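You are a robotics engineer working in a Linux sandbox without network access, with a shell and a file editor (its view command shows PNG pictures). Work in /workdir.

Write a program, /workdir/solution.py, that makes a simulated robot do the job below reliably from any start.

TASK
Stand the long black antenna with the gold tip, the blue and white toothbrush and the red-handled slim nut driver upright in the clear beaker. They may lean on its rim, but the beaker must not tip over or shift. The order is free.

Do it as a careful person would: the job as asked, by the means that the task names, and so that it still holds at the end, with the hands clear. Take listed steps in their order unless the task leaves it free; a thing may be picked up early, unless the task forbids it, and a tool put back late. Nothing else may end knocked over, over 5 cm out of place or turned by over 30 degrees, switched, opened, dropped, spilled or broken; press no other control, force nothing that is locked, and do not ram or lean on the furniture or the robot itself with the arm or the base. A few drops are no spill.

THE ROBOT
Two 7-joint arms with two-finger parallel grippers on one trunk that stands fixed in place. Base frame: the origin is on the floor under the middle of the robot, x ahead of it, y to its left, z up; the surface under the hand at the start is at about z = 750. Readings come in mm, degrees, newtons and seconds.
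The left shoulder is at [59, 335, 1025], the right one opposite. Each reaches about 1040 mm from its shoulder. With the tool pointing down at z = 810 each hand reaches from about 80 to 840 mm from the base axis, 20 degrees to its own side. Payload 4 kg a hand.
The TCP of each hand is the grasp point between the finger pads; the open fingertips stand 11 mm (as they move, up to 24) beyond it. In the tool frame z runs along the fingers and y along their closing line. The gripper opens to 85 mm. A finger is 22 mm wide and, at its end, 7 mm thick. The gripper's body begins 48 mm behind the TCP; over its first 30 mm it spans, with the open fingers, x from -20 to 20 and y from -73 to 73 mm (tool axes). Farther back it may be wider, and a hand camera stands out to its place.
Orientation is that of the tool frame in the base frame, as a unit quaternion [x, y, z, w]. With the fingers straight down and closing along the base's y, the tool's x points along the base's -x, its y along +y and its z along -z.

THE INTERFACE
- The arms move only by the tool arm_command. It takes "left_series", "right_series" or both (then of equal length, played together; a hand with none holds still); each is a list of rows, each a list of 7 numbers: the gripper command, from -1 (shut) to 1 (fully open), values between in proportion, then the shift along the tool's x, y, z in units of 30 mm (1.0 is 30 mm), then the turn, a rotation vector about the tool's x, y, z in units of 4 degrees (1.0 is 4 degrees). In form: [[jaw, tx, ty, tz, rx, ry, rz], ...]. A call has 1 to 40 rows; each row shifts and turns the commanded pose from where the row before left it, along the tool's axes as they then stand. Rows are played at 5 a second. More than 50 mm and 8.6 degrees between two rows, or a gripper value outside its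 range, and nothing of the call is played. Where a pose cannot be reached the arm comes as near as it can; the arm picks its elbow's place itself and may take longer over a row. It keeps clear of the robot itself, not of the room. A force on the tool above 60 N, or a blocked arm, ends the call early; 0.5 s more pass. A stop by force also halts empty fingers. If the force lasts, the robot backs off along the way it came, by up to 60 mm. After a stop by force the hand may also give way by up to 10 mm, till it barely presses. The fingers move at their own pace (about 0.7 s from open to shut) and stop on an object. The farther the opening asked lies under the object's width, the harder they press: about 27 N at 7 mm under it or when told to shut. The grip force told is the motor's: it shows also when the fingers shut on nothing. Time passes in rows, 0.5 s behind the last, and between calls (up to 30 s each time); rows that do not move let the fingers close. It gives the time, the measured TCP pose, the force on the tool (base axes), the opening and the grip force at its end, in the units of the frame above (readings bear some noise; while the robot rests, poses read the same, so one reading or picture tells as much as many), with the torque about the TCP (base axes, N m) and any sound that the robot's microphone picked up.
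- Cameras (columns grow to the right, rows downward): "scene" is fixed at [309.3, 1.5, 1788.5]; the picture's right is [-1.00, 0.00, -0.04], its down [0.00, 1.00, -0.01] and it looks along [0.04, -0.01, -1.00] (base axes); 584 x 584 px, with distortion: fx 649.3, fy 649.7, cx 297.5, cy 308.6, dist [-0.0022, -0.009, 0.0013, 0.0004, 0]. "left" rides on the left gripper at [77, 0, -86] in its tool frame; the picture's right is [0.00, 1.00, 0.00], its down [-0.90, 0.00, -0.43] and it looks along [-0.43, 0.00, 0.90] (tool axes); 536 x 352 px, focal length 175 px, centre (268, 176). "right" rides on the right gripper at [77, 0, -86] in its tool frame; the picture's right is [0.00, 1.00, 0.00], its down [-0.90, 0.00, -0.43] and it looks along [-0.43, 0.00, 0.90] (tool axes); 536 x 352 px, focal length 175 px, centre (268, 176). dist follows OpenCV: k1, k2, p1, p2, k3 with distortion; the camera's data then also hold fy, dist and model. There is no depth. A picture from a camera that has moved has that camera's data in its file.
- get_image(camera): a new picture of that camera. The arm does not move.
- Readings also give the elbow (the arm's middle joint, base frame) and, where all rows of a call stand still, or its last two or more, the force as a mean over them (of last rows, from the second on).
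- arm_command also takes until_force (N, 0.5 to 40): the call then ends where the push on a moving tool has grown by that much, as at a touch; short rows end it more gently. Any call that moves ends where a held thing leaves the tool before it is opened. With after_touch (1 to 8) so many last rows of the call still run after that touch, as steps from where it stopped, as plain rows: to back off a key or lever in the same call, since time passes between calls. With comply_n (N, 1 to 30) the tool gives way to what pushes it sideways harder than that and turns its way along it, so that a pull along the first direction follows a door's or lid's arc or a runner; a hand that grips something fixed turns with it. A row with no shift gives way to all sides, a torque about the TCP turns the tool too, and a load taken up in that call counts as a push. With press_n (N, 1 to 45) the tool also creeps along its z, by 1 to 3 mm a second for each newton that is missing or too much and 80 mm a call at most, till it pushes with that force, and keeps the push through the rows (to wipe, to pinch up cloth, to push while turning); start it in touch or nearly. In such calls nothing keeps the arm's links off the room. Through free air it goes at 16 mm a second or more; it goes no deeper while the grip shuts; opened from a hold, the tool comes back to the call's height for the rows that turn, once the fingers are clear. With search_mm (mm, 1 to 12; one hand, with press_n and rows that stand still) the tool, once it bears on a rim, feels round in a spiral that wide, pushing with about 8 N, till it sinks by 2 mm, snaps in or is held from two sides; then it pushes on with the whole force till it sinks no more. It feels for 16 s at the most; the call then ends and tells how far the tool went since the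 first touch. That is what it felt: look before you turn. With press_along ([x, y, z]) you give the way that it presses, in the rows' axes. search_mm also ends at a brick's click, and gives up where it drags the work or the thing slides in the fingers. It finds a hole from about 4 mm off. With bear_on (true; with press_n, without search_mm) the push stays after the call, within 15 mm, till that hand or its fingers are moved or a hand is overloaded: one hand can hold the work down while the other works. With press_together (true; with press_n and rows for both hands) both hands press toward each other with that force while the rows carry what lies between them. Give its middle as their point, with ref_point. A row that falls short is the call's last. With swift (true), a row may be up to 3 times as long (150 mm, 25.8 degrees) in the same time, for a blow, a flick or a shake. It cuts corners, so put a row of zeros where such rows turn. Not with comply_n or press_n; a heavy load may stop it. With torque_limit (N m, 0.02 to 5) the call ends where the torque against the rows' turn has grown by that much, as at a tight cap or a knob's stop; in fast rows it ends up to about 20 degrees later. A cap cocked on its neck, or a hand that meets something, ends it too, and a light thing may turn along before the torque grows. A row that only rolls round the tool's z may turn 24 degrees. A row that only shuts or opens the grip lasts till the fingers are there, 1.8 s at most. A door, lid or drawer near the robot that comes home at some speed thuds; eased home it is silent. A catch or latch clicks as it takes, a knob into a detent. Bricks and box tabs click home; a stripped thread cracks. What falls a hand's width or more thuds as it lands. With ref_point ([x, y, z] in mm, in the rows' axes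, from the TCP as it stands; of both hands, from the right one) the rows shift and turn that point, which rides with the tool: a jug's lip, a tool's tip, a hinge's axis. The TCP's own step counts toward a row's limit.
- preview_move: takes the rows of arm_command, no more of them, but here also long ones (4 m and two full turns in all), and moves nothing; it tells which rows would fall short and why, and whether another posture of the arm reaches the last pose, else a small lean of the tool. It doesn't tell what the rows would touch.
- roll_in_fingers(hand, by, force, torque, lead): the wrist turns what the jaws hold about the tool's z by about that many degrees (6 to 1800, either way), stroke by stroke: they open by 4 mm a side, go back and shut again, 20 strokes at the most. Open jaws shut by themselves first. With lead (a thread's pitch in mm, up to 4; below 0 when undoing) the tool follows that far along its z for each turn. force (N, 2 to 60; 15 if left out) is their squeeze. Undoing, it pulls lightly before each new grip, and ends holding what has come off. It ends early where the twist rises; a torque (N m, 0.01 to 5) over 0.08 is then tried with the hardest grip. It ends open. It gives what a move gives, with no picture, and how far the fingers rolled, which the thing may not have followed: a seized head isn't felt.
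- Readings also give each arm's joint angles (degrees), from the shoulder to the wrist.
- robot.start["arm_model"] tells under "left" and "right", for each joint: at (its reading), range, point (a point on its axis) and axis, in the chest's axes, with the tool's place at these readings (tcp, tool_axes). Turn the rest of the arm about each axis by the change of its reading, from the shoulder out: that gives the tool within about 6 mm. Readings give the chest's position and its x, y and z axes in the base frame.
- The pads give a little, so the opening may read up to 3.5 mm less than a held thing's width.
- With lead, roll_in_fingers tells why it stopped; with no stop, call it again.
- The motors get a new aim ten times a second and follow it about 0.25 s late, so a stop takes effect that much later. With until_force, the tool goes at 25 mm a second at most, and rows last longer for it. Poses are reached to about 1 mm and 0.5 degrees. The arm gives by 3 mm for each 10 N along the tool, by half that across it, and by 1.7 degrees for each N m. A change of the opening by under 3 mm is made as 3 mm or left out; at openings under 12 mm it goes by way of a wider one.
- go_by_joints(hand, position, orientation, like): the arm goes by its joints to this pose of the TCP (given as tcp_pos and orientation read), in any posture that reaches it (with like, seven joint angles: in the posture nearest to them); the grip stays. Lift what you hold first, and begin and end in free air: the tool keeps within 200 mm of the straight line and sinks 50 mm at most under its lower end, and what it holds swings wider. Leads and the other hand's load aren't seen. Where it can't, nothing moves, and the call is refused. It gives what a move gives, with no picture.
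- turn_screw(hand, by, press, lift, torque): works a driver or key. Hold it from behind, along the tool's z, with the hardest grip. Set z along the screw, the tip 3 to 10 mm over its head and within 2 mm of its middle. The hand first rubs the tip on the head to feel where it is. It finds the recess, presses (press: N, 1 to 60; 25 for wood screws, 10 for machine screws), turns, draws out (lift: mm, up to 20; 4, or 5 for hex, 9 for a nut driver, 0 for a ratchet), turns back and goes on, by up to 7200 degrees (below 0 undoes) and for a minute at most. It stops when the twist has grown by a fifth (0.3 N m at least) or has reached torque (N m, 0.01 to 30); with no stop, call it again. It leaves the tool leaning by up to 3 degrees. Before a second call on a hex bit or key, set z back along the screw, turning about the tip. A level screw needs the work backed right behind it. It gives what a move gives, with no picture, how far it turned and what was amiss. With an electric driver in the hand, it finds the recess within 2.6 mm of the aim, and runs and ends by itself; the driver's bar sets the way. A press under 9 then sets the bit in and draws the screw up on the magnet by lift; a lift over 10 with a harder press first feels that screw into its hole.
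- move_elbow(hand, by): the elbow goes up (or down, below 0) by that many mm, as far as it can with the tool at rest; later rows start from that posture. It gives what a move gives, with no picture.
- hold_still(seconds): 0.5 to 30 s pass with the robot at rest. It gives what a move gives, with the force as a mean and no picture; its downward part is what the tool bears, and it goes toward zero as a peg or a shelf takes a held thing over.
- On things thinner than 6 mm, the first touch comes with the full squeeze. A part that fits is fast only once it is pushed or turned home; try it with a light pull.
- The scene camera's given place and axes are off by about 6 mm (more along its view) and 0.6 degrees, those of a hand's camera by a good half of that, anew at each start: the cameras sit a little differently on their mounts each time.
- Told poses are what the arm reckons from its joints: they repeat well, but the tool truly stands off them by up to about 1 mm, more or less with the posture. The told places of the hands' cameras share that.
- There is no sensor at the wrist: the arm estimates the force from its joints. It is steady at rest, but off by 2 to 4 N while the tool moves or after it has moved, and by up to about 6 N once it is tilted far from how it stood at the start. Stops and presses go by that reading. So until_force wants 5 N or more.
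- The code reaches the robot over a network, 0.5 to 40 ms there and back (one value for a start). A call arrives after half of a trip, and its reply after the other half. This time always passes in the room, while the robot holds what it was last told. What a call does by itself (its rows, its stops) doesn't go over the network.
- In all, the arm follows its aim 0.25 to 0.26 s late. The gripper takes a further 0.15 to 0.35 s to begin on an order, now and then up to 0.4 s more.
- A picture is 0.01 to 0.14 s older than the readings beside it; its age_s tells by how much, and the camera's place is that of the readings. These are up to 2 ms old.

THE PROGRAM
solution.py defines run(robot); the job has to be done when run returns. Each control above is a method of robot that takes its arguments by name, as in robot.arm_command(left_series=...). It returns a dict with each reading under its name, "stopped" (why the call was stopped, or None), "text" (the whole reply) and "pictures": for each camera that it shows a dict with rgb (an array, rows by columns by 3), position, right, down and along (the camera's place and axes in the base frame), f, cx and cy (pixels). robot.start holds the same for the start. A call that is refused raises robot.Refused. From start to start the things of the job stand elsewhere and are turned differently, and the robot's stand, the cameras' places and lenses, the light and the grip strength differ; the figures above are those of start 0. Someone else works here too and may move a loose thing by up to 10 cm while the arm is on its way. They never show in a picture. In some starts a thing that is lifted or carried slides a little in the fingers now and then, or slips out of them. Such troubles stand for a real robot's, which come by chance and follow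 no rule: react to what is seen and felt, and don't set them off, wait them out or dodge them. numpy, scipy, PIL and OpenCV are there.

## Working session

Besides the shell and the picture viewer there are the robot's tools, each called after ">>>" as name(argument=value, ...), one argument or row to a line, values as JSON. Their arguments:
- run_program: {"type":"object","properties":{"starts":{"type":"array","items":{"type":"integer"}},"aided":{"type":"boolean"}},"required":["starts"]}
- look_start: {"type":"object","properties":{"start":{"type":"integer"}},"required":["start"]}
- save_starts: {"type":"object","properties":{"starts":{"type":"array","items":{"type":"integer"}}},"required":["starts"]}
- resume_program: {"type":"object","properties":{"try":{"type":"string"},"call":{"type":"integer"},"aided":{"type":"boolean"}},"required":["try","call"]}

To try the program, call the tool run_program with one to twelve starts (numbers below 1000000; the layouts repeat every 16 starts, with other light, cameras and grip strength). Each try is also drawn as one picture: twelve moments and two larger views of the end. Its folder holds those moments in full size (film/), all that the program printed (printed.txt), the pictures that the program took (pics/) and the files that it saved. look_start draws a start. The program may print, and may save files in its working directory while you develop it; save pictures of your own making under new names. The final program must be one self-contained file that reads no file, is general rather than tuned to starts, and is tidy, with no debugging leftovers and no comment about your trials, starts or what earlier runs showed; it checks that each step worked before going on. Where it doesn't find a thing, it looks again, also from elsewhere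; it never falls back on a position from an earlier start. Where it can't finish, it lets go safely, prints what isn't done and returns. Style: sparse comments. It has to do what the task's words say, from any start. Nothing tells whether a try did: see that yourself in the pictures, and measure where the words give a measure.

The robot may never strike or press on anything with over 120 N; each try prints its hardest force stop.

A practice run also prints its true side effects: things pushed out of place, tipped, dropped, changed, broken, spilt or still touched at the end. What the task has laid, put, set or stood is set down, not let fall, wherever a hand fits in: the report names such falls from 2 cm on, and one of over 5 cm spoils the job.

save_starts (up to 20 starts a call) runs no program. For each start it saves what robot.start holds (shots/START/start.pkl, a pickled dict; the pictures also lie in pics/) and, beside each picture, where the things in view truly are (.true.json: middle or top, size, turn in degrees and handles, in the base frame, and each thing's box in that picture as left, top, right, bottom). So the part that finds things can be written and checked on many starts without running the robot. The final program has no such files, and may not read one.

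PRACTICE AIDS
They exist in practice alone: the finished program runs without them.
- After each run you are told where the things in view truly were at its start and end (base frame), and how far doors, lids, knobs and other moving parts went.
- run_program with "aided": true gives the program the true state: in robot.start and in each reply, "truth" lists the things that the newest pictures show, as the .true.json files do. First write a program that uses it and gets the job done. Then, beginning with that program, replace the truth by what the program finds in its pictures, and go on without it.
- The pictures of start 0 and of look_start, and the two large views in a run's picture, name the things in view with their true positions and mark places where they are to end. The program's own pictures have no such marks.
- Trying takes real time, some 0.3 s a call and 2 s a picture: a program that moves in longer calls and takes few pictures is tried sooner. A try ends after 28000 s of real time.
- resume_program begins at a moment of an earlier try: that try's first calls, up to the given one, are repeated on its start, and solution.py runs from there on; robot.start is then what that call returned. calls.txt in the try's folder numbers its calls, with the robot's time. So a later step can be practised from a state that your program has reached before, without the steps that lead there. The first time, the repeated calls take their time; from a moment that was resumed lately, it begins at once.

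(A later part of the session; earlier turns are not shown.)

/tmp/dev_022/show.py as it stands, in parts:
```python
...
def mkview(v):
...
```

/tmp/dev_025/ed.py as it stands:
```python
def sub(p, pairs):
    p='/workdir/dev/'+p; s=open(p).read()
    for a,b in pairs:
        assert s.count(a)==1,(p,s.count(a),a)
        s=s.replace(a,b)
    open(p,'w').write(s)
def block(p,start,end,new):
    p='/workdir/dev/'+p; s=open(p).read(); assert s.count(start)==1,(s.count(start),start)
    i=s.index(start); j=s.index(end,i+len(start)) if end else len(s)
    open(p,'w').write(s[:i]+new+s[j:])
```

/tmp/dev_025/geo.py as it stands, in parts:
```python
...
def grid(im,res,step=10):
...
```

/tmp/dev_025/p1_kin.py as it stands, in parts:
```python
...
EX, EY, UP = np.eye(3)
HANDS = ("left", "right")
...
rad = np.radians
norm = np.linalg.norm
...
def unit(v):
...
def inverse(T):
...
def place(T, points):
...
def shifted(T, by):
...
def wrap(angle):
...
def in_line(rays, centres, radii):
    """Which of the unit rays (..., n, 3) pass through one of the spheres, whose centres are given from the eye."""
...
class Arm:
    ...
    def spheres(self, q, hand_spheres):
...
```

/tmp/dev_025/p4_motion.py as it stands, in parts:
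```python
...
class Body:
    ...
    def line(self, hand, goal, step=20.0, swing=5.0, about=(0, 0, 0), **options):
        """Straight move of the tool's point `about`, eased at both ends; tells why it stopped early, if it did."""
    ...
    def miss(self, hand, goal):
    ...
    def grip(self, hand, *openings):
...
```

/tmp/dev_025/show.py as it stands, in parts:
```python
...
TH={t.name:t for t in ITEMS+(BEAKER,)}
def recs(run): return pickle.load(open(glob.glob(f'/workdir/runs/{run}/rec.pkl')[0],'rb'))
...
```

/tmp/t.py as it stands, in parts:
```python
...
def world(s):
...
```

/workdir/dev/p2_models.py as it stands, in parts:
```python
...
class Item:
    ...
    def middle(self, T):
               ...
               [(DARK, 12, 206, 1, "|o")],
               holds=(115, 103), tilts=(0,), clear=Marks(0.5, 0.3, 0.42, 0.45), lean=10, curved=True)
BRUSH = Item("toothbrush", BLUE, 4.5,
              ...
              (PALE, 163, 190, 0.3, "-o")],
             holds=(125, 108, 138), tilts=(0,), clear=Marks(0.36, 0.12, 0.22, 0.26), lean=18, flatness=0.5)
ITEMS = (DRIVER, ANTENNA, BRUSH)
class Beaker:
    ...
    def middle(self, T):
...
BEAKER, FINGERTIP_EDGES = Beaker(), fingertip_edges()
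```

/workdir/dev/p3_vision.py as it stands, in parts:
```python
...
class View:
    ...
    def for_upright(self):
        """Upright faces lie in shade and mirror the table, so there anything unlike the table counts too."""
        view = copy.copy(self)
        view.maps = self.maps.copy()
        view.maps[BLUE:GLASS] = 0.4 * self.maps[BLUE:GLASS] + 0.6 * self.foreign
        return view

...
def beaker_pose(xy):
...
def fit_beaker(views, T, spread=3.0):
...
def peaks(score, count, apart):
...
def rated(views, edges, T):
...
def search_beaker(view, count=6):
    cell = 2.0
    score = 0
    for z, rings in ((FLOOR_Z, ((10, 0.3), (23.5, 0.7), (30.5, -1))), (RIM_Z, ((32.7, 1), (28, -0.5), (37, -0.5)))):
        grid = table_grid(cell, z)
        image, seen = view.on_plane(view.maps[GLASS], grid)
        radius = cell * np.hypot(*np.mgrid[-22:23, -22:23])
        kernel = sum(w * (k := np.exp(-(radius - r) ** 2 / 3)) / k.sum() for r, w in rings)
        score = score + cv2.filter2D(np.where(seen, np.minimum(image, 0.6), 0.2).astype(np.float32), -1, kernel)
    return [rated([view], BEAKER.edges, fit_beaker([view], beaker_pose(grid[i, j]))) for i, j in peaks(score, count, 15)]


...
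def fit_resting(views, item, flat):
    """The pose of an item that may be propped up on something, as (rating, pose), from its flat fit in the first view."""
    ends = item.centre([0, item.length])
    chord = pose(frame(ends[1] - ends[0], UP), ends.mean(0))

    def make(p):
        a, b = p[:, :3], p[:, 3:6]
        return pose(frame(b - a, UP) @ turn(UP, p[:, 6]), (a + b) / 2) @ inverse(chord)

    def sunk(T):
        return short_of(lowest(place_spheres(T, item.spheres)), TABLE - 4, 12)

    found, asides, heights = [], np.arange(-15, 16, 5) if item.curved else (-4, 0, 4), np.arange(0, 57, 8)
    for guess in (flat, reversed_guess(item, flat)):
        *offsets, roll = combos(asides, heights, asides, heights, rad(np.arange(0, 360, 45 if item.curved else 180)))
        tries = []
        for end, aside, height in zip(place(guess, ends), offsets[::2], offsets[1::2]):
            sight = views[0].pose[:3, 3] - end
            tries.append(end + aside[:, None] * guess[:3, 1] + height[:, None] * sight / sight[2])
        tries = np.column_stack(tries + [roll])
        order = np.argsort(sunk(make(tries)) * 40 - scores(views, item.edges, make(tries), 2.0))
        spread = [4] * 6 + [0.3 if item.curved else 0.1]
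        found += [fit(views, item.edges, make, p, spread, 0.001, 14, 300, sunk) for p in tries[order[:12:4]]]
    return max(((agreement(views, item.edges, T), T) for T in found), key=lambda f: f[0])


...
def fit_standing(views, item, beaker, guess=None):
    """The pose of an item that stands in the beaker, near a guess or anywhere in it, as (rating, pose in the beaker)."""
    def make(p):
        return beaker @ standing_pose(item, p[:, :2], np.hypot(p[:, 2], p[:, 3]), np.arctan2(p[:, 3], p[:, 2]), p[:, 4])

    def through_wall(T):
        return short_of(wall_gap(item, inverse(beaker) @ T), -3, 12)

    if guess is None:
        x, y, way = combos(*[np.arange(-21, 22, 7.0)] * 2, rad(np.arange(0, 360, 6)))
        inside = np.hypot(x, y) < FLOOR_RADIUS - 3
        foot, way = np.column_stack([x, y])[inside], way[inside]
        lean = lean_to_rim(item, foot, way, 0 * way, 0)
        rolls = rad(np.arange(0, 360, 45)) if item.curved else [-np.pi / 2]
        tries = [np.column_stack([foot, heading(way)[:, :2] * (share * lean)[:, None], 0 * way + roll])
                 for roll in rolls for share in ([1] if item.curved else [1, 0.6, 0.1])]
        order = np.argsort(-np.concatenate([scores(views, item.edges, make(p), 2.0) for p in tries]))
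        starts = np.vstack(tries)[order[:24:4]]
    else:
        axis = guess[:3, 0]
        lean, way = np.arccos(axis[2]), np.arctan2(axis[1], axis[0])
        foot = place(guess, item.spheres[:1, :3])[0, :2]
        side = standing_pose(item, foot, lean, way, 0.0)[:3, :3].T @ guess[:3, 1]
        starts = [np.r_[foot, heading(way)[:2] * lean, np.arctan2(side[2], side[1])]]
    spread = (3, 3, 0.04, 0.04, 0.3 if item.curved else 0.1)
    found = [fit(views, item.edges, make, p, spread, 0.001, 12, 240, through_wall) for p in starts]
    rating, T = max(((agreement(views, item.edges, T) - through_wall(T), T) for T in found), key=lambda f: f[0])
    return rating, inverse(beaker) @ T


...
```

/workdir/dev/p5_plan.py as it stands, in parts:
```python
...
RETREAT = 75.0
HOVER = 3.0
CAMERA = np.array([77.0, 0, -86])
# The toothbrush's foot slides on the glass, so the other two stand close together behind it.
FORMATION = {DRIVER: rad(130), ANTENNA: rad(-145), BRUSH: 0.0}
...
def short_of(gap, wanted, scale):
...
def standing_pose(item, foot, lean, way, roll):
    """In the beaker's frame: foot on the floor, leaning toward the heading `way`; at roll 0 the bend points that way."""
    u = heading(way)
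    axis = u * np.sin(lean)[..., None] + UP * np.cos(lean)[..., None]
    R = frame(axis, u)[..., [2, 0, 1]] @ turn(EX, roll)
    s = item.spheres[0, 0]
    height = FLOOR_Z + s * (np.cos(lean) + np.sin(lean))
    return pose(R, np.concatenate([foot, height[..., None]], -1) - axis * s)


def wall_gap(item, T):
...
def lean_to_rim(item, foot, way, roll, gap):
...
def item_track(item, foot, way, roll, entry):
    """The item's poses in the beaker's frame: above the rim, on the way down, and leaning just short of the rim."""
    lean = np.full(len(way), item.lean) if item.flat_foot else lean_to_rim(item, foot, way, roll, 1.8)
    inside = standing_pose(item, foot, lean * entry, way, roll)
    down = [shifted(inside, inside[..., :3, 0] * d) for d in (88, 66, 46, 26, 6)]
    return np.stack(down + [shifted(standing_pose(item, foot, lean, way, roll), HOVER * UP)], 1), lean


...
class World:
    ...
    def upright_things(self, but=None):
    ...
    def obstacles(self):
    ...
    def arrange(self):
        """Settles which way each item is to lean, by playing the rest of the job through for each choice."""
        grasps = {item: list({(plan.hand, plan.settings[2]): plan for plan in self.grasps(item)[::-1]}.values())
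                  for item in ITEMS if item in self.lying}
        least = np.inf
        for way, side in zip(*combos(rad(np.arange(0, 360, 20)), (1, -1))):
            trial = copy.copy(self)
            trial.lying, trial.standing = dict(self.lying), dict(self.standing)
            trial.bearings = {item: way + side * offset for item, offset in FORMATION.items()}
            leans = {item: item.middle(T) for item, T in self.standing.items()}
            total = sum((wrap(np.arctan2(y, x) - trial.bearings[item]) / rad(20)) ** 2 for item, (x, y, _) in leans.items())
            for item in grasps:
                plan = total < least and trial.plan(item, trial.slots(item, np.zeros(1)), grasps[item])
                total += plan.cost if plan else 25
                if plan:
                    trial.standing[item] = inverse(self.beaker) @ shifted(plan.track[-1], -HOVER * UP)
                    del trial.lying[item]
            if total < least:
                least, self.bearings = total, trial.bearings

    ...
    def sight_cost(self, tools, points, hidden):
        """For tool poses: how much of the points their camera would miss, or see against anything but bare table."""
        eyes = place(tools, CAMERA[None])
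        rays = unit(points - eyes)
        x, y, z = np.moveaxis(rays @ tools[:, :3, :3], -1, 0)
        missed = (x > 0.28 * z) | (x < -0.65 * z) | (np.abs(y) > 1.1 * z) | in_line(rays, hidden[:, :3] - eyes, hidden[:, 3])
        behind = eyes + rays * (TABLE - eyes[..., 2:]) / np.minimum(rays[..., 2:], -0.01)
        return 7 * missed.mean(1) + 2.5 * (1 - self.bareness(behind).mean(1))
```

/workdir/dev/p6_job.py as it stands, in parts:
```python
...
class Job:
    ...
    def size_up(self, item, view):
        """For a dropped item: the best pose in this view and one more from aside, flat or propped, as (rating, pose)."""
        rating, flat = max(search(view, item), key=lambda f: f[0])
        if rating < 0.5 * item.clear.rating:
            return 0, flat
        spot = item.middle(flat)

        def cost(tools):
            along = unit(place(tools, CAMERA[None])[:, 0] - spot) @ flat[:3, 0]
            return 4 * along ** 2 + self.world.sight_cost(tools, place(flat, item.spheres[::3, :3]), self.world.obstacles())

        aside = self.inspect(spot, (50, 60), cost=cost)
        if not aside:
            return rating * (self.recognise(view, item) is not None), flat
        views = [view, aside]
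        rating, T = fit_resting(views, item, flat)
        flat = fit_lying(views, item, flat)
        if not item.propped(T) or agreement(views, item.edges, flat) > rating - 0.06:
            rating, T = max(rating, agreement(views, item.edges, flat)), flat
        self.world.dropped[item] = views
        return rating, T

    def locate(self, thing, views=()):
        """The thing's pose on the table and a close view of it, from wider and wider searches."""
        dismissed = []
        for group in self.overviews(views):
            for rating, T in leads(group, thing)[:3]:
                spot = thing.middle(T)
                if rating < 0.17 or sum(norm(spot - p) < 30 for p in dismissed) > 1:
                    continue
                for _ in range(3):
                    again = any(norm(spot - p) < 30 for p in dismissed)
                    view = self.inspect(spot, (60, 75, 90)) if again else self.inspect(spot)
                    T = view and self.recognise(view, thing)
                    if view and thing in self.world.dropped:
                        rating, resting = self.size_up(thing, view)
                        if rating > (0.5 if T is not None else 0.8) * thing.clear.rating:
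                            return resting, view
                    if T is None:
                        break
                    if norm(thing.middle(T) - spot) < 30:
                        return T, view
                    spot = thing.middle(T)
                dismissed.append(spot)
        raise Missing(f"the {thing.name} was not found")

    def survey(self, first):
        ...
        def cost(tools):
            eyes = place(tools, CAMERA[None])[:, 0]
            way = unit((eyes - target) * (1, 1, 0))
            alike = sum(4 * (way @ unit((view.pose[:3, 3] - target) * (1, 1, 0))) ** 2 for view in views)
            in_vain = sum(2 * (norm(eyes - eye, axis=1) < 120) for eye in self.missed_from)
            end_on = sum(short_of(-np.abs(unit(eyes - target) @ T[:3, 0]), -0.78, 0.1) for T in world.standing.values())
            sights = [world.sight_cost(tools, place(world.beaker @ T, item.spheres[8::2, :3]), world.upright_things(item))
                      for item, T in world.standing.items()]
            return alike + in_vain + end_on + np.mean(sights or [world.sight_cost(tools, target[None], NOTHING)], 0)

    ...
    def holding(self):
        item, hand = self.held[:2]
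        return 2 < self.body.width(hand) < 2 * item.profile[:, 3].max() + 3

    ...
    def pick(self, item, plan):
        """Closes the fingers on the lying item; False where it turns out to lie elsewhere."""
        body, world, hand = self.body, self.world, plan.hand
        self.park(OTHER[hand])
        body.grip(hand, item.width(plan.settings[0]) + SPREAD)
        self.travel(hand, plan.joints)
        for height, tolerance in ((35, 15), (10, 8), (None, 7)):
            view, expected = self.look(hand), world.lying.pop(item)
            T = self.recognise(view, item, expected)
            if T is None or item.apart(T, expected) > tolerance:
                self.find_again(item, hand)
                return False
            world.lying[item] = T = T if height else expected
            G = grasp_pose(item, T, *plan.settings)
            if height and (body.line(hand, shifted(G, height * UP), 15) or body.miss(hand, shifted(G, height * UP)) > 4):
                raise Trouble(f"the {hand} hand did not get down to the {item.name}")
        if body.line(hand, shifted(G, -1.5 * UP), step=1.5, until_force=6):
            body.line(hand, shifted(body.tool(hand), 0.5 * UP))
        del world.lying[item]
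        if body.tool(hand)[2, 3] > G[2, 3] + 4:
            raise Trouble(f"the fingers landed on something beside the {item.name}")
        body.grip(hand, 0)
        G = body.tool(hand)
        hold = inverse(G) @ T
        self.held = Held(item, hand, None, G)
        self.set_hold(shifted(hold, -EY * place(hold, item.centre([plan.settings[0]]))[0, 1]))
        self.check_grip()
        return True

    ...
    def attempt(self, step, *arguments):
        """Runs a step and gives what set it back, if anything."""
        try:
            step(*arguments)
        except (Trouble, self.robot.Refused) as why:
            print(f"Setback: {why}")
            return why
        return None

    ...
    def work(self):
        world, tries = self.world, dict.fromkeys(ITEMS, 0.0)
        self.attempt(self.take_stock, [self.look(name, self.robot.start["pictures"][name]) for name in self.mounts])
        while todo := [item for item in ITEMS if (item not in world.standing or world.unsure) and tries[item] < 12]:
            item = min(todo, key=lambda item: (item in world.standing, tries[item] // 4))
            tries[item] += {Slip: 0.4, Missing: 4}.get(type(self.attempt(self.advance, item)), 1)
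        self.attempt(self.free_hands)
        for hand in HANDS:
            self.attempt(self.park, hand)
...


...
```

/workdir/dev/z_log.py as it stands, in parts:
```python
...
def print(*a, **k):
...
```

View /workdir/runs/031_start334/film.png

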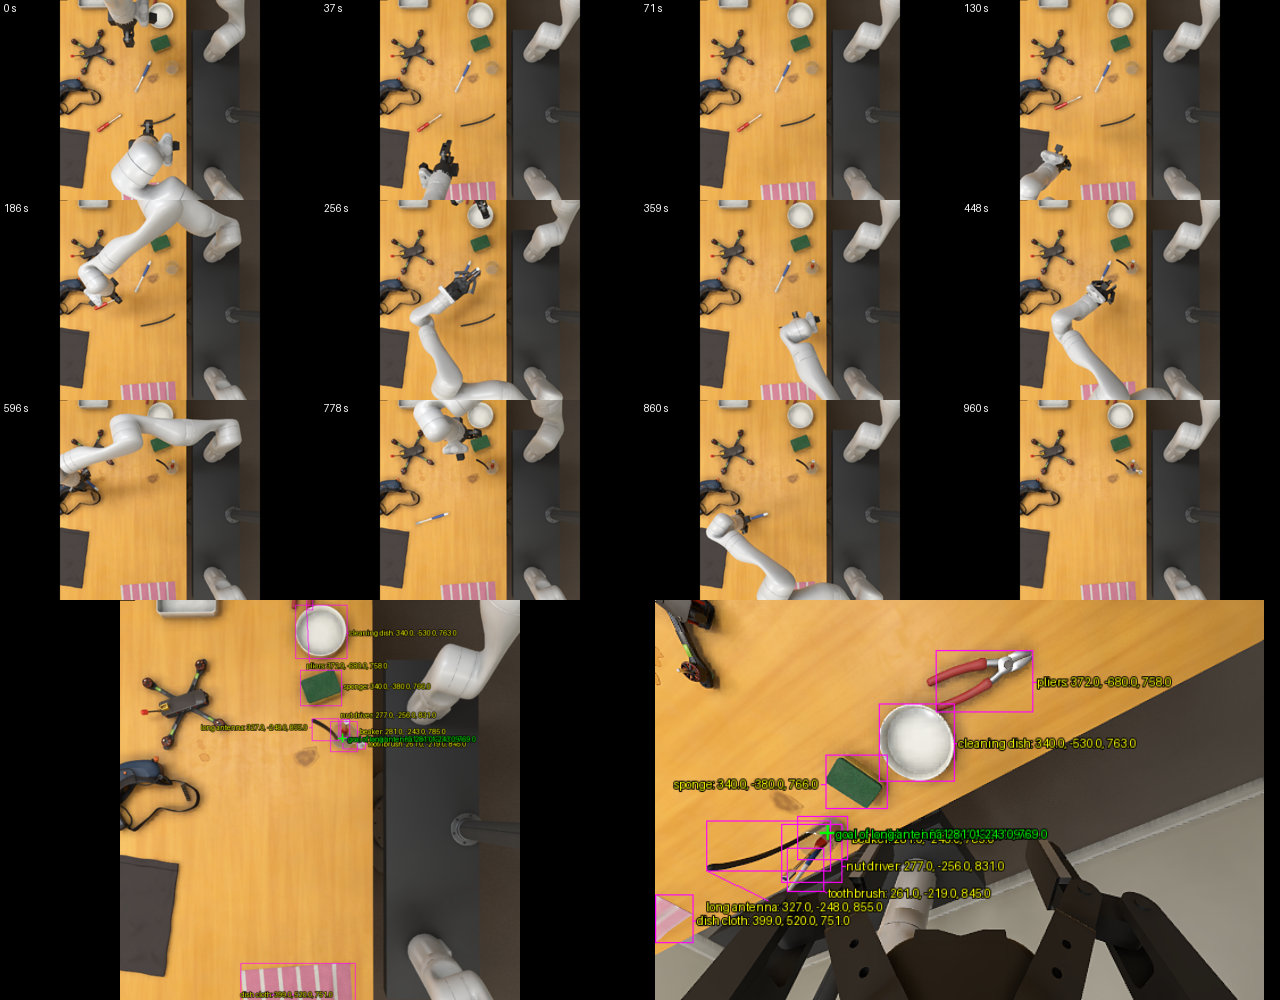

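```bash
cd /workdir; cat > /tmp/g.py <<'E'
__name__='x'
exec(open('/workdir/dev/show.py').read())
G={}
for run in sorted(glob.glob('/workdir/runs/025_*')+glob.glob('/workdir/runs/03[01]_*')):
    name=run.split('/')[-1]; R=recs(name); seen=set()
    for tag,n,views,things in R:
        if tag!='survey': continue
        B=things[-1][1]
        for nm,T in things[:-1]:
            if nm in seen: continue
            seen.add(nm); P=inverse(B)@T
            G.setdefault(nm,[]).append((wall_gap(TH[nm],P),np.degrees(np.arccos(P[2,0])),norm(P[:2,3])))
for k,v in G.items(): print(k,len(v),np.percentile(np.array(v),[5,25,50,75,95],axis=0).T.round(1).tolist())
E
OMP_NUM_THREADS=1 python3 /tmp/g.py; cat dev/p4_motion.py
```

```text
nut driver 36 [[0.6, 2.5, 3.5, 4.5, 6.1], [0.2, 0.4, 1.1, 2.0, 3.0], [11.8, 13.4, 14.6, 15.7, 17.3]]
antenna 36 [[0.4, 0.8, 1.3, 1.7, 2.4], [6.4, 7.4, 8.4, 9.3, 10.8], [12.6, 15.5, 16.3, 17.7, 19.3]]
toothbrush 36 [[0.2, 1.0, 1.5, 2.0, 3.4], [16.9, 19.8, 22.6, 24.5, 28.0], [2.3, 4.2, 6.3, 10.2, 21.7]]


# ---------------------------------------------------------------- moving

class Trouble(Exception):
    pass


class Barred(Trouble):
    pass


class Slip(Trouble):
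    pass


class Missing(Trouble):
    pass


class Body:
    """The two arms: readings, straight moves and free moves round obstacles."""

    CRUISE = TABLE + 80
    WEIGHT = np.array([1.5, 1.5, 1.2, 1.2, 0.8, 0.8, 0.5])
    MAST = np.array([(-50, 0, z, 60) for z in range(800, 1700, 60)], float)

    def __init__(self, robot):
        self.robot, self.reading = robot, robot.start
        self.arms = {h: Arm(robot.start, h) for h in HANDS}
        self.opening = {h: 85.0 for h in HANDS}
        self.load = {h: NOTHING for h in HANDS}
        self.rng = np.random.default_rng(1)

    def tool(self, hand):
        R = Rotation.from_quat(self.reading[hand + "_orientation"]).as_matrix()
        return pose(R, self.reading[hand + "_tcp_pos"])

    def joints(self, hand):
        return rad(self.reading[hand + "_joint angles"])

    def width(self, hand):
        return self.reading[hand + "_grip_width"]

    def hand_spheres(self, hand):
        return np.vstack([gripper_spheres(np.clip(self.width(hand), 0, 85)), self.load[hand]])

    def spheres(self, hand, q=None):
        return np.vstack(self.arms[hand].spheres(self.joints(hand) if q is None else q, self.hand_spheres(hand)))

    def play(self, hand, poses, openings=None, **options):
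        rows, last = [], self.tool(hand)
        if openings is None:
            openings = [self.opening[hand]] * len(poses)
        for T, opening in zip(poses, openings):
            step = inverse(last) @ T
            rows.append([float(v) for v in (opening / 42.5 - 1, *step[:3, 3] / 30,
                                            *np.degrees(rotvec(step[:3, :3])) / 4)])
            last = T
        self.reading = self.robot.arm_command(**{hand + "_series": rows}, **options)
        self.opening[hand] = openings[-1]
        return self.reading["stopped"]

    def line(self, hand, goal, step=20.0, swing=5.0, about=(0, 0, 0), **options):
        """Straight move of the tool's point `about`, eased at both ends; tells why it stopped early, if it did."""
        pivot = pose(np.eye(3), about)
        A, B = self.tool(hand) @ pivot, goal @ pivot
        angle = np.degrees(norm(rotvec(A[:3, :3].T @ B[:3, :3])))
        n = int(np.clip(np.ceil(1.3 * max(norm(B[:3, 3] - A[:3, 3]) / step, angle / swing)), 1, 38))
        t = np.arange(1, n + 1) / n
        t = 0.5 * t + 0.5 * (3 - 2 * t) * t * t
        return self.play(hand, list(between(A, B, t) @ inverse(pivot)) + [goal], **options)

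    def miss(self, hand, goal):
        error = inverse(self.tool(hand)) @ goal
        return norm(error[:3, 3]) + 100 * norm(rotvec(error[:3, :3]))

    def grip(self, hand, *openings):
        self.play(hand, [self.tool(hand)] * len(openings), openings)

    def room(self, hand, q, zones, other, hand_spheres, floor=CRUISE):
        """Clearances beyond the safety margins, of postures q: from the room, the robot's parts and each zone."""
        arm = self.arms[hand]
        links, tool = arm.spheres(q, hand_spheres)
        both = np.concatenate([links, tool], -2)
        x, y, z, r = np.moveaxis(both, -1, 0)
        low = np.concatenate([np.full(links.shape[-2], max(floor, TABLE + 35)), np.full(len(hand_spheres), floor)])
        bounds = np.minimum.reduce([z - r - low - np.clip(-y - 600, 0, 150), x - r + 200, 1050 - x, 900 - np.abs(y)])
        column = np.array([(*arm.point[0, :2], z, 55) for z in range(780, 1060, 50)])
        own = norm(tool[..., None, :3] - links[..., None, :5, :3], axis=-1) - tool[..., None, 3] - 58
        robot = [gaps(both, np.vstack([other, self.MAST])) - 30, gaps(both[..., 10:, :], column) - 25,
                 own.min((-1, -2)) - 25]
        return np.stack([bounds.min(-1), *robot, *(gaps(both, zone) for zone in zones)], -1)

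    def other(self, hand, q=None):
        name = OTHER[hand]
        column = [(*self.arms[name].point[0, :2], z, 55) for z in range(780, 1060, 50)]
        return np.vstack([self.spheres(name, q), column])

    def choose(self, hand, paths, cost, things, shape, other, extra=None, since=None, stay=False):
        """The cheapest of the paths (n, m, 4, 4) as (cost, index, joints along it), or None.

        A path is entered from free air in any posture, or with `stay` in the posture `since`."""
        if not len(paths):
            return None
        arm = self.arms[hand]
        since = self.joints(hand) if since is None else since
        if stay:
            Q = np.broadcast_to(since, (len(paths), 7))
            Q = np.stack([Q, arm.refine(Q, paths[:, -1], 6)[0]], 1)[:, None]
        else:
            Q = np.stack([arm.postures(paths[:, k]) for k in (0, -1)], 2)
        total = arm.strain(Q).max(-1) + cost[:, None] + 0.12 * norm(Q[:, :, 0] - since, axis=-1)
        total += np.maximum(0, np.abs(Q[:, :, 1] - Q[:, :, 0]).max(-1) - 0.6) * 4
        order = np.argsort(total, axis=None)[:1200]
        order = order[np.isfinite(total.flat[order])]
        best = None
        for chunk in np.array_split(order, len(order) // 60 + 1):
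            if not len(chunk) or (best and best[0] <= total.flat[chunk[0]]):
                break
            i, j = np.unravel_index(chunk, total.shape)
            q, track, score = Q[i, j, 0], [], total[i, j]
            for k in range(paths.shape[1]):
                q, error = arm.refine(q, paths[i, k])
                airborne = k == 0 and not stay
                room = self.room(hand, q, [things] * airborne, other, shape, self.CRUISE * airborne).min(-1)
                score = np.where((error < 0.2) & (room > 2) & (arm.margin(q) > rad(4)), score, np.inf)
                track.append(q)
            if extra:
                score = score + extra(i, q)
            k = np.argmin(score)
            if np.isfinite(score[k]) and (not best or score[k] < best[0]):
                best = score[k], i[k], np.array(track)[:, k]
        return best

    def waypoints(self, hand, goal, spread, risk):
        """Random postures about the direct way to the goal; with a load, drawn toward the line between its ends."""
        arm, start = self.arms[hand], self.joints(hand)
        t = np.clip(self.rng.uniform(-0.15, 1.15, (500, 1)), 0, 1)
        nodes = start + t * (goal - start) + self.rng.normal(0, spread, (500, 7)) * self.rng.uniform(0.3, 1, (500, 1))
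        if risk:
            a, b = arm.fk(start)[:3, 3], arm.fk(goal)[:3, 3]
            tips = a + t * (b - a) + self.rng.normal(20 * UP, np.array([500, 500, 150]) * spread, (500, 3))
            nodes = arm.refine(nodes, pose(arm.fk(nodes)[:, :3, :3], tips))[0]
        return nodes[arm.margin(nodes) > rad(5)]

    def escapes(self, hand, q):
        arm = self.arms[hand]
        back, up = (v[1:, None] for v in combos([0, 50, 110], [0, 50, 110]))
        T = arm.fk(q)
        nodes = arm.refine(np.tile(q, (len(up), 1)), shifted(T, up * UP - back * T[:3, 2]))[0]
        return nodes[arm.margin(nodes) > rad(3)]

    def leg_costs(self, hand, nodes, risk):
        i, j = np.triu_indices(len(nodes), 1)
        tools = self.arms[hand].fk(np.linspace(nodes[i], nodes[j], 6 if risk else 2, axis=1))
        way = norm(np.diff(tools[..., :3, 3], axis=1), axis=-1).sum(1)
        cost = np.zeros((len(nodes), len(nodes)))
        cost[i, j] = norm((nodes[i] - nodes[j]) * self.WEIGHT, axis=1) + way / 300 + 0.1
        if risk:
            cost[i, j] *= 1 + risk(tools) @ (0.1, 0.2, 0.2, 0.2, 0.2, 0.1)
        return cost + cost.T

    def route(self, hand, goal, zones, risk=None, refused=()):
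        """Joint waypoints to the goal: direct where the hand is empty and the way free, else by a random roadmap."""
        start, other, shape = self.joints(hand), self.other(hand), self.hand_spheres(hand)
        ends = np.minimum(self.room(hand, np.array([start, goal]), zones, other, shape), 12)

        def free(a, b):
            q = np.linspace(a, b, int(norm((b - a) * self.WEIGHT) / 0.03) + 3)
            near = np.stack([norm((q - end) * self.WEIGHT, axis=1) for end in (start, goal)], 1)
            need = np.minimum(12, (ends - 1 + 60 * near[..., None]).min(1))
            return all(norm(q - bad, axis=1).min() > radius for bad, radius in refused) and all(
                (self.room(hand, q[k::4], zones, other, shape) >= need[k::4]).all() for k in (2, 0, 1, 3) if k < len(q))

        if not risk and free(start, goal):
            return [goal]
        for spread in (0.2, 0.45, 0.8, 0.3, 0.6):
            nodes = self.waypoints(hand, goal, spread, risk)
            nodes = nodes[self.room(hand, nodes, zones, other, shape).min(-1) > 20][:150]
            nodes = np.vstack([start, goal, self.escapes(hand, start), self.escapes(hand, goal), nodes])
            cost, checked = self.leg_costs(hand, nodes, risk), set()
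            for _ in range(250):
                length, before = dijkstra(cost, indices=0, return_predecessors=True)
                if not np.isfinite(length[1]):
                    break
                path = [1]
                while path[0] != 0:
                    path.insert(0, before[path[0]])
                for a, b in zip(path, path[1:]):
                    if (a, b) not in checked and not free(nodes[a], nodes[b]):
                        cost[a, b] = cost[b, a] = 0
                        cost[[a, b]] *= 1.01
                        break
                    checked.add((a, b))
                else:
                    return list(nodes[path[1:]])
        raise Barred(f"no free way for the {hand} arm")

    def follow(self, hand, route, check):
        """Goes along the waypoints in short legs; gives the middle and reach of a leg that was refused, if any."""
        for waypoint in route:
            start = self.joints(hand)
            legs = int(np.ceil(np.abs((waypoint - start) * [1.3, 1.3, 1.3, 1.3, 1, 1, 0.6]).max() / rad(40) + 1e-6))
            for q in np.linspace(start, waypoint, legs + 1)[1:]:
                T = self.arms[hand].fk(q)
                try:
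                    self.reading = self.robot.go_by_joints(
                        hand=hand, position=T[:3, 3].tolist(), like=np.degrees(q).tolist(),
                        orientation=Rotation.from_matrix(T[:3, :3]).as_quat().tolist())
                except self.robot.Refused:
                    return (q + self.joints(hand)) / 2, 0.35 * norm(q - self.joints(hand))
                check()
                if self.reading["stopped"] or self.miss(hand, T) > 15:
                    raise Trouble(f"the {hand} arm stopped on its way: {self.reading['stopped']}")
        return None

    def travel(self, hand, goal, zones, risk, check):
        refused = []
        while leg := self.follow(hand, self.route(hand, goal, zones, risk, refused), check):
            refused.append(leg)
            if len(refused) > 3:
                raise Trouble(f"the {hand} arm refuses the way")
```

```bash
cd /workdir; cat dev/p1_kin.py; awk 'length>120{print FILENAME":"FNR": "length}' dev/p[0-9]_*.py; cat > /tmp/un.py <<'E'
import ast,re,collections,glob
src=''.join(open(f).read() for f in sorted(glob.glob('/workdir/dev/p[0-9]_*.py')))
t=ast.parse(src); words=collections.Counter(re.findall(r'[A-Za-z_]\w*',src))
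print([w for w,c in words.items() if c==1 and any((isinstance(n,(ast.FunctionDef,ast.ClassDef)) and n.name==w) or (isinstance(n,ast.Name) and n.id==w and isinstance(n.ctx,ast.Store)) or (isinstance(n,ast.Attribute) and n.attr==w and isinstance(n.ctx,ast.Store)) or (isinstance(n,ast.arg) and n.arg==w) or (isinstance(n,ast.alias) and n.name==w) for n in ast.walk(t))])
for f in ast.walk(t):
    if isinstance(f,ast.FunctionDef):
        st={n.id for n in ast.walk(f) if isinstance(n,ast.Name) and isinstance(n.ctx,ast.Store)}|{a.arg for a in f.args.args}
        ld={n.id for n in ast.walk(f) if isinstance(n,ast.Name) and isinstance(n.ctx,ast.Load)}
        u=st-ld-{'_','self'}
        if u: print(f.name,u)
E
python3 /tmp/un.py
```

```text
"""Stands a nut driver, a toothbrush and an antenna in a clear beaker. Units: mm, radians, base frame."""
import copy
from collections import namedtuple

import cv2
import numpy as np
from scipy.sparse.csgraph import dijkstra
from scipy.spatial.transform import Rotation

TABLE = 750.0
EX, EY, UP = np.eye(3)
HANDS = ("left", "right")
OTHER = {"left": "right", "right": "left"}
NOTHING = np.zeros((0, 4))
rad = np.radians
norm = np.linalg.norm


# ---------------------------------------------------------------- geometry

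def unit(v):
    v = np.asarray(v, float)
    return v / np.maximum(norm(v, axis=-1, keepdims=True), 1e-9)


def dot(a, b):
    return np.sum(a * b, axis=-1)


def rot(vec):
    vec = np.asarray(vec, float)
    return Rotation.from_rotvec(vec.reshape(-1, 3)).as_matrix().reshape(vec.shape + (3,))


def turn(axis, angle):
    return rot(np.asarray(angle, float)[..., None] * axis)


def rotvec(R):
    return Rotation.from_matrix(R.reshape(-1, 3, 3)).as_rotvec().reshape(R.shape[:-1])


def tr(R):
    return np.swapaxes(R, -1, -2)


def apply(R, v):
    return (R @ np.asarray(v, float)[..., None])[..., 0]


def heading(angle):
    angle = np.asarray(angle, float)
    return np.stack([np.cos(angle), np.sin(angle), 0 * angle], -1)


def pose(R, p):
    p = np.asarray(p, float)
    T = np.zeros(np.broadcast_shapes(R.shape[:-2], p.shape[:-1]) + (4, 4))
    T[..., :3, :3], T[..., :3, 3], T[..., 3, 3] = R, p, 1
    return T


def inverse(T):
    return pose(tr(T[..., :3, :3]), -apply(tr(T[..., :3, :3]), T[..., :3, 3]))


def place(T, points):
    return points @ tr(T[..., :3, :3]) + T[..., None, :3, 3]


def shifted(T, by):
    return pose(T[..., :3, :3], T[..., :3, 3] + by)


def between(A, B, t):
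    t = np.asarray(t, float)[..., None]
    R = A[:3, :3] @ rot(t * rotvec(A[:3, :3].T @ B[:3, :3]))
    return pose(R, A[:3, 3] + t * (B[:3, 3] - A[:3, 3]))


def frame(z, x):
    z = unit(z)
    x = unit(x - z * dot(x, z)[..., None])
    x, z = np.broadcast_arrays(x, z)
    return np.stack([x, np.cross(z, x), z], -1)


def combos(*values):
    return [g.ravel() for g in np.meshgrid(*values, indexing="ij")]


def wrap(angle):
    return (angle + np.pi) % (2 * np.pi) - np.pi


def gaps(a, b):
    """Least gap between each set of spheres a (..., n, 4) and the spheres b (m, 4)."""
    if not len(b):
        return np.full(a.shape[:-2], 1e3)
    flat = a.reshape((-1,) + a.shape[-2:])
    out = np.empty(len(flat))
    for i in range(0, len(flat), 256):
        c = flat[i:i + 256, :, :3]
        d2 = dot(c, c)[..., None] + dot(b[:, :3], b[:, :3]) - 2 * c @ b[:, :3].T
        out[i:i + 256] = ((np.sqrt(np.maximum(d2, 0)) - b[:, 3]).min(-1) - flat[i:i + 256, :, 3]).min(-1)
    return out.reshape(a.shape[:-2])


def lowest(spheres):
    return (spheres[..., 2] - spheres[..., 3]).min(-1)


def in_line(rays, centres, radii):
    """Which of the unit rays (..., n, 3) pass through one of the spheres, whose centres are given from the eye."""
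    edge = np.sqrt(np.maximum(1 - (radii / norm(centres, axis=-1)) ** 2, 0))
    return (rays @ tr(unit(centres)) > edge[..., None, :]).any(-1)


def place_spheres(T, spheres):
    centres = place(T, spheres[:, :3])
    return np.concatenate([centres, np.broadcast_to(spheres[:, 3:], centres.shape[:-1] + (1,))], -1)


# ---------------------------------------------------------------- the robot's shape and joints

def finger_swing(opening):
    return np.arccos((opening / 2 - 5.7) / 57.5) - np.arctan2(44, 37)


def fingertip(opening):
    return 57.5 * np.sin(finger_swing(opening) + np.arctan2(44, 37)) - 33.0


def gripper_spheres(opening):
    """The gripper as spheres in the tool frame; the first eight are the fingers' ends."""
    a, tip, y = finger_swing(opening), fingertip(opening), opening / 2
    knuckle = np.array([30.6 + 31.5 * np.cos(a) + 3.8 * np.sin(a), -83.5 + 31.5 * np.sin(a) - 3.8 * np.cos(a)])
    pin = np.array([y + 25.5, tip - 51])
    ends = [(x, s * (y + 4), z, 6.5) for z in (tip - 6, tip - 17) for s in (1, -1) for x in (5, -5)]
    side = [(y + 6, tip - 29, 8), (y + 12, tip - 41, 10), (y + 3, tip - 50, 12)]
    side += [(*(pin + (knuckle - pin) * t), 10) for t in (0, 0.33, 0.67, 1)] + [(44, -80, 13)]
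    links = [(x, s * v, z, r) for v, z, r in side for s in (1, -1) for x in (6, -6)]
    body = [(0, 18, -66, 22), (0, -18, -66, 22), (0, 20, -90, 26), (0, -20, -90, 26), (0, 0, -122, 44)]
    boxes = [(-44, v, z, 18) for v in (11, -11) for z in (-98, -114)] + [(81, 0, -102, 23), (52, 0, -118, 12)]
    wrist = [(58, v, -156, 28) for v in (25, -25)]
    return np.array(ends + links + body + boxes + wrist, float)


class Arm:
    LINKS = [(1, 3, np.linspace(0.15, 1, 7), 58), (3, 5, np.linspace(0.2, 1, 5), 56), (5, 6, [0.3, 0.6, 0.85], 48)]

    def __init__(self, start, hand):
        model = start["arm_model"][hand]
        chest = pose(np.array(start["chest axes"]).T, start["chest position"])
        self.at, self.range = rad(model["at"]), rad(model["range"])
        self.axis = unit(np.array(model["axis"]) @ chest[:3, :3].T)
        self.point = place(chest, np.array(model["point"]))
        axes = np.array(model["tool_axes"])
        self.tool = chest @ pose(frame(axes[2], axes[0]), model["tcp"])
        points, axes, tool = self.chain(np.zeros(7))
        self.sign = np.sign(dot(axes, np.array([UP, EY] * 3 + [UP])))
        self.upright = tool[:3, :3]
        self.lengths = np.diff([points[1, 2], points[3, 2], points[5, 2], tool[2, 3]])
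        self.side = np.sign(self.point[1, 1])

    def chain(self, q):
        R, t = np.broadcast_to(np.eye(3), q.shape[:-1] + (3, 3)), np.zeros(q.shape[:-1] + (3,))
        points, axes = [], []
        for i in range(7):
            points.append(R @ self.point[i] + t)
            axes.append(R @ self.axis[i])
            R = R @ turn(self.axis[i], q[..., i] - self.at[i])
            t = points[-1] - R @ self.point[i]
        return np.stack(points, -2), np.stack(axes, -2), pose(R, t) @ self.tool

    def fk(self, q):
        return self.chain(q)[2]

    def spheres(self, q, hand_spheres):
        points, _, tool = self.chain(q)
        links = [np.concatenate([points[..., a, :] * (1 - t) + points[..., b, :] * t,
                                 np.full(q.shape[:-1] + (1,), r)], -1) for a, b, ts, r in self.LINKS for t in ts]
        return np.stack(links, -2), place_spheres(tool, hand_spheres)

    def refine(self, q, T, steps=4):
        """The joints nearest to q that reach T, and how far they miss it."""
        for step in range(steps + 1):
            points, axes, tool = self.chain(q)
            error = np.concatenate([T[..., :3, 3] - tool[..., :3, 3],
                                    300 * rotvec(T[..., :3, :3] @ tr(tool[..., :3, :3]))], -1)
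            if step == steps:
                return q, norm(error, axis=-1)
            J = tr(np.concatenate([np.cross(axes, tool[..., None, :3, 3] - points), 300 * axes], -1))
            dq = apply(tr(J), np.linalg.solve(J @ tr(J) + 100 * np.eye(6), error[..., None])[..., 0])
            q = q + dq / np.maximum(1, np.abs(dq).max(-1, keepdims=True) / 0.4)

    def postures(self, T):
        """Rough joints (n, k, 7) for poses (n, 4, 4), over elbow swivels and both wrist flips."""
        upper, fore, hand = self.lengths
        swivel, flip = combos(rad(np.arange(-75, 76, 15)), [1, -1])
        reach = (T[:, :3, 3] - hand * T[:, :3, 2] - self.point[1])[:, None]
        span = np.clip(norm(reach, axis=-1, keepdims=True), 150, upper + fore - 0.01)
        along = unit(reach)
        lift = unit(UP - along * along[..., 2:])
        out = lift * np.cos(swivel)[:, None] + np.cross(along, lift) * np.sin(swivel)[:, None]
        a = (upper ** 2 - fore ** 2 + span ** 2) / (2 * span)
        elbow = a * along + np.sqrt(upper ** 2 - a ** 2) * out
        q1, q2 = np.arctan2(elbow[..., 1], elbow[..., 0]), np.arccos(elbow[..., 2] / upper)
        R = turn(UP, q1) @ turn(EY, q2)
        f = apply(tr(R), unit(span * along - elbow))
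        q3, q4 = np.arctan2(f[..., 1], f[..., 0]), np.arccos(np.clip(f[..., 2], -1, 1))
        W = tr(R @ turn(UP, q3) @ turn(EY, q4)) @ T[:, None, :3, :3] @ self.upright.T
        q5 = np.arctan2(flip * W[..., 1, 2], flip * W[..., 0, 2])
        q6 = flip * np.arccos(np.clip(W[..., 2, 2], -1, 1))
        q7 = np.arctan2(flip * W[..., 2, 1], -flip * W[..., 2, 0])
        return np.stack([q1, q2, q3, q4, q5, q6, q7], -1) * self.sign

    def margin(self, q):
        return np.minimum(q - self.range[:, 0], self.range[:, 1] - q).min(-1)

    def strain(self, q):
        """Grows toward the joints' ends and a straight wrist, elbow or shoulder; infinite beyond them."""
        room = np.degrees(np.concatenate([q - self.range[:, 0], self.range[:, 1] - q, q[..., [3]] - rad(8),
                                          np.abs(q[..., [1, 5]]) + rad(3)], -1))
        cost = (np.maximum(0, 1 - room / 28) ** 2).sum(-1) * 3 + 0.15 * q[..., 2] ** 2
        return np.where(room.min(-1) > 4, cost, np.inf)
dev/p3_vision.py:246: 121
dev/p3_vision.py:304: 122
dev/p3_vision.py:361: 121
dev/p5_plan.py:30: 121
dev/p5_plan.py:227: 124
dev/p5_plan.py:337: 125
dev/p6_job.py:97: 121
dev/p6_job.py:105: 124
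dev/p6_job.py:153: 122
dev/p6_job.py:242: 121
['numpy', 'run']
let_go {'item'}
```

```bash
cd /workdir; cp -r dev /tmp/dev_031; cat > /tmp/e.py <<'E'
exec(open('/workdir/dev/ed.py').read())
sub('p2_models.py',[("0.42, 0.45), lean=10,","0.42, 0.45), lean=9,"),("0.22, 0.26), lean=18,","0.22, 0.26), lean=17,")])
sub('p3_vision.py',[
('''    return [rated([view], BEAKER.edges, fit_beaker([view], beaker_pose(grid[i, j]))) for i, j in peaks(score, count, 15)]
''','''    return [rated([view], BEAKER.edges, fit_beaker([view], beaker_pose(grid[cell_index])))
            for cell_index in peaks(score, count, 15)]
'''),
('"""The pose of an item that may be propped up on something, as (rating, pose), from its flat fit in the first view."""',
 '"""(rating, pose) of an item that may be propped up on something, from its flat fit in the first view."""'),
('"""The pose of an item that stands in the beaker, near a guess or anywhere in it, as (rating, pose in the beaker)."""',
 '"""(rating, pose in the beaker) of an item that stands in it, near a guess or anywhere."""'),
])
sub('p5_plan.py',[
("HOVER = 3.0\n","HOVER = 3.0\nRIM_GAP = 3.0\n"),
("lean_to_rim(item, foot, way, roll, 1.8)","lean_to_rim(item, foot, way, roll, RIM_GAP)"),
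('"""In the beaker\'s frame: foot on the floor, leaning toward the heading `way`; at roll 0 the bend points that way."""',
 '"""In the beaker\'s frame: foot on the floor, leaning toward `way`; at roll 0 the bend points that way."""'),
('''            leans = {item: item.middle(T) for item, T in self.standing.items()}
            total = sum((wrap(np.arctan2(y, x) - trial.bearings[item]) / rad(20)) ** 2 for item, (x, y, _) in leans.items())
''','''            total = sum((wrap(lean - trial.bearings[item]) / rad(20)) ** 2 for item, lean in leans.items())
'''),
('''        least = np.inf
        for way, side''','''        leans = {item: np.arctan2(*item.middle(T)[[1, 0]]) for item, T in self.standing.items()}
        least = np.inf
        for way, side'''),
('''        missed = (x > 0.28 * z) | (x < -0.65 * z) | (np.abs(y) > 1.1 * z) | in_line(rays, hidden[:, :3] - eyes, hidden[:, 3])
''','''        missed = (x > 0.28 * z) | (x < -0.65 * z) | (np.abs(y) > 1.1 * z)
        missed |= in_line(rays, hidden[:, :3] - eyes, hidden[:, 3])
'''),
])
sub('p6_job.py',[
('"""For a dropped item: the best pose in this view and one more from aside, flat or propped, as (rating, pose)."""',
 '"""(rating, pose) of a dropped item, flat or propped, from this view and one more from aside."""'),
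('''            return 4 * along ** 2 + self.world.sight_cost(tools, place(flat, item.spheres[::3, :3]), self.world.obstacles())
''','''            points = place(flat, item.spheres[::3, :3])
            return 4 * along ** 2 + self.world.sight_cost(tools, points, self.world.obstacles())
'''),
('''            end_on = sum(short_of(-np.abs(unit(eyes - target) @ T[:3, 0]), -0.78, 0.1) for T in world.standing.values())
            sights = [world.sight_cost(tools, place(world.beaker @ T, item.spheres[8::2, :3]), world.upright_things(item))
                      for item, T in world.standing.items()]
''','''            end_on, sights = 0, []
            for item, T in world.standing.items():
                end_on = end_on + short_of(-np.abs(unit(eyes - target) @ T[:3, 0]), -0.78, 0.1)
                points = place(world.beaker @ T, item.spheres[8::2, :3])
                sights.append(world.sight_cost(tools, points, world.upright_things(item)))
'''),
('''            if height and (body.line(hand, shifted(G, height * UP), 15) or body.miss(hand, shifted(G, height * UP)) > 4):
''','''            above = height and shifted(G, height * UP)
            if height and (body.line(hand, above, 15) or body.miss(hand, above) > 4):
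'''),
('''        item, hand = self.held[:2]
        self.body.grip(hand, *(''','''        hand = self.held.hand
        self.body.grip(hand, *('''),
('''        except (Trouble, self.robot.Refused) as why:
            print(f"Setback: {why}")''','''        except Exception as why:
            print(f"Setback: {why}")'''),
('''        self.attempt(self.free_hands)
        for hand in HANDS:''','''        for _ in range(3):
            if not self.attempt(self.free_hands):
                break
        for hand in HANDS:'''),
])
E
python3 /tmp/e.py; awk 'length>120{print FILENAME":"FNR": "length}' dev/p[0-9]_*.py; sed -n 232,256p dev/p6_job.py
```

```text
        """Closes the fingers on the lying item; False where it turns out to lie elsewhere."""
        body, world, hand = self.body, self.world, plan.hand
        self.park(OTHER[hand])
        body.grip(hand, item.width(plan.settings[0]) + SPREAD)
        self.travel(hand, plan.joints)
        for height, tolerance in ((35, 15), (10, 8), (None, 7)):
            view, expected = self.look(hand), world.lying.pop(item)
            T = self.recognise(view, item, expected)
            if T is None or item.apart(T, expected) > tolerance:
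                self.find_again(item, hand)
                return False
            world.lying[item] = T = T if height else expected
            G = grasp_pose(item, T, *plan.settings)
            above = height and shifted(G, height * UP)
            if height and (body.line(hand, above, 15) or body.miss(hand, above) > 4):
                raise Trouble(f"the {hand} hand did not get down to the {item.name}")
        if body.line(hand, shifted(G, -1.5 * UP), step=1.5, until_force=6):
            body.line(hand, shifted(body.tool(hand), 0.5 * UP))
        del world.lying[item]
        if body.tool(hand)[2, 3] > G[2, 3] + 4:
            raise Trouble(f"the fingers landed on something beside the {item.name}")
        body.grip(hand, 0)
        G = body.tool(hand)
        hold = inverse(G) @ T
        self.held = Held(item, hand, None, G)
```

```bash
cd /workdir; cat > /tmp/e.py <<'E'
exec(open('/workdir/dev/ed.py').read())
sub('p6_job.py',[("(10, 8), (None, 7))","(10, 8), (0, 7))"),("above = height and shifted(G, height * UP)","above = shifted(G, height * UP)")])
sub('p5_plan.py',[("# The toothbrush's foot slides on the glass, so the other two stand close together behind it.","# The ways the items lean: the other two stand behind the toothbrush's foot and brace it.")])
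sub('p3_vision.py',[('"""Upright faces lie in shade and mirror the table, so there anything unlike the table counts too."""','"""The view for the shaded faces of upright things: anything unlike the table counts too."""')])
E
python3 /tmp/e.py; ./build.sh; python3 -c "import ast;ast.parse(open('solution.py').read())"; grep -n "#" dev/p[0-9]_*.py | grep -v -- "-----"
```

```text
dev/p2_models.py:75:# Profiles: place along the thing, offsets of its middle, half width, half height.
dev/p2_models.py:76:# Bands: colour, from, to, weight, and whether each end is round, a flat border or not drawn.
dev/p5_plan.py:12:# The ways the items lean: the other two stand behind the toothbrush's foot and brace it.
dev/p6_job.py:18:    # Getting about
dev/p6_job.py:43:    # Looking
dev/p6_job.py:208:    # Taking an item
dev/p6_job.py:283:    # Standing it in the beaker
dev/p6_job.py:401:    # The whole job
dev/p6_job.py:406:            # A lost item that is not found on the table is looked for in the beaker again.
```

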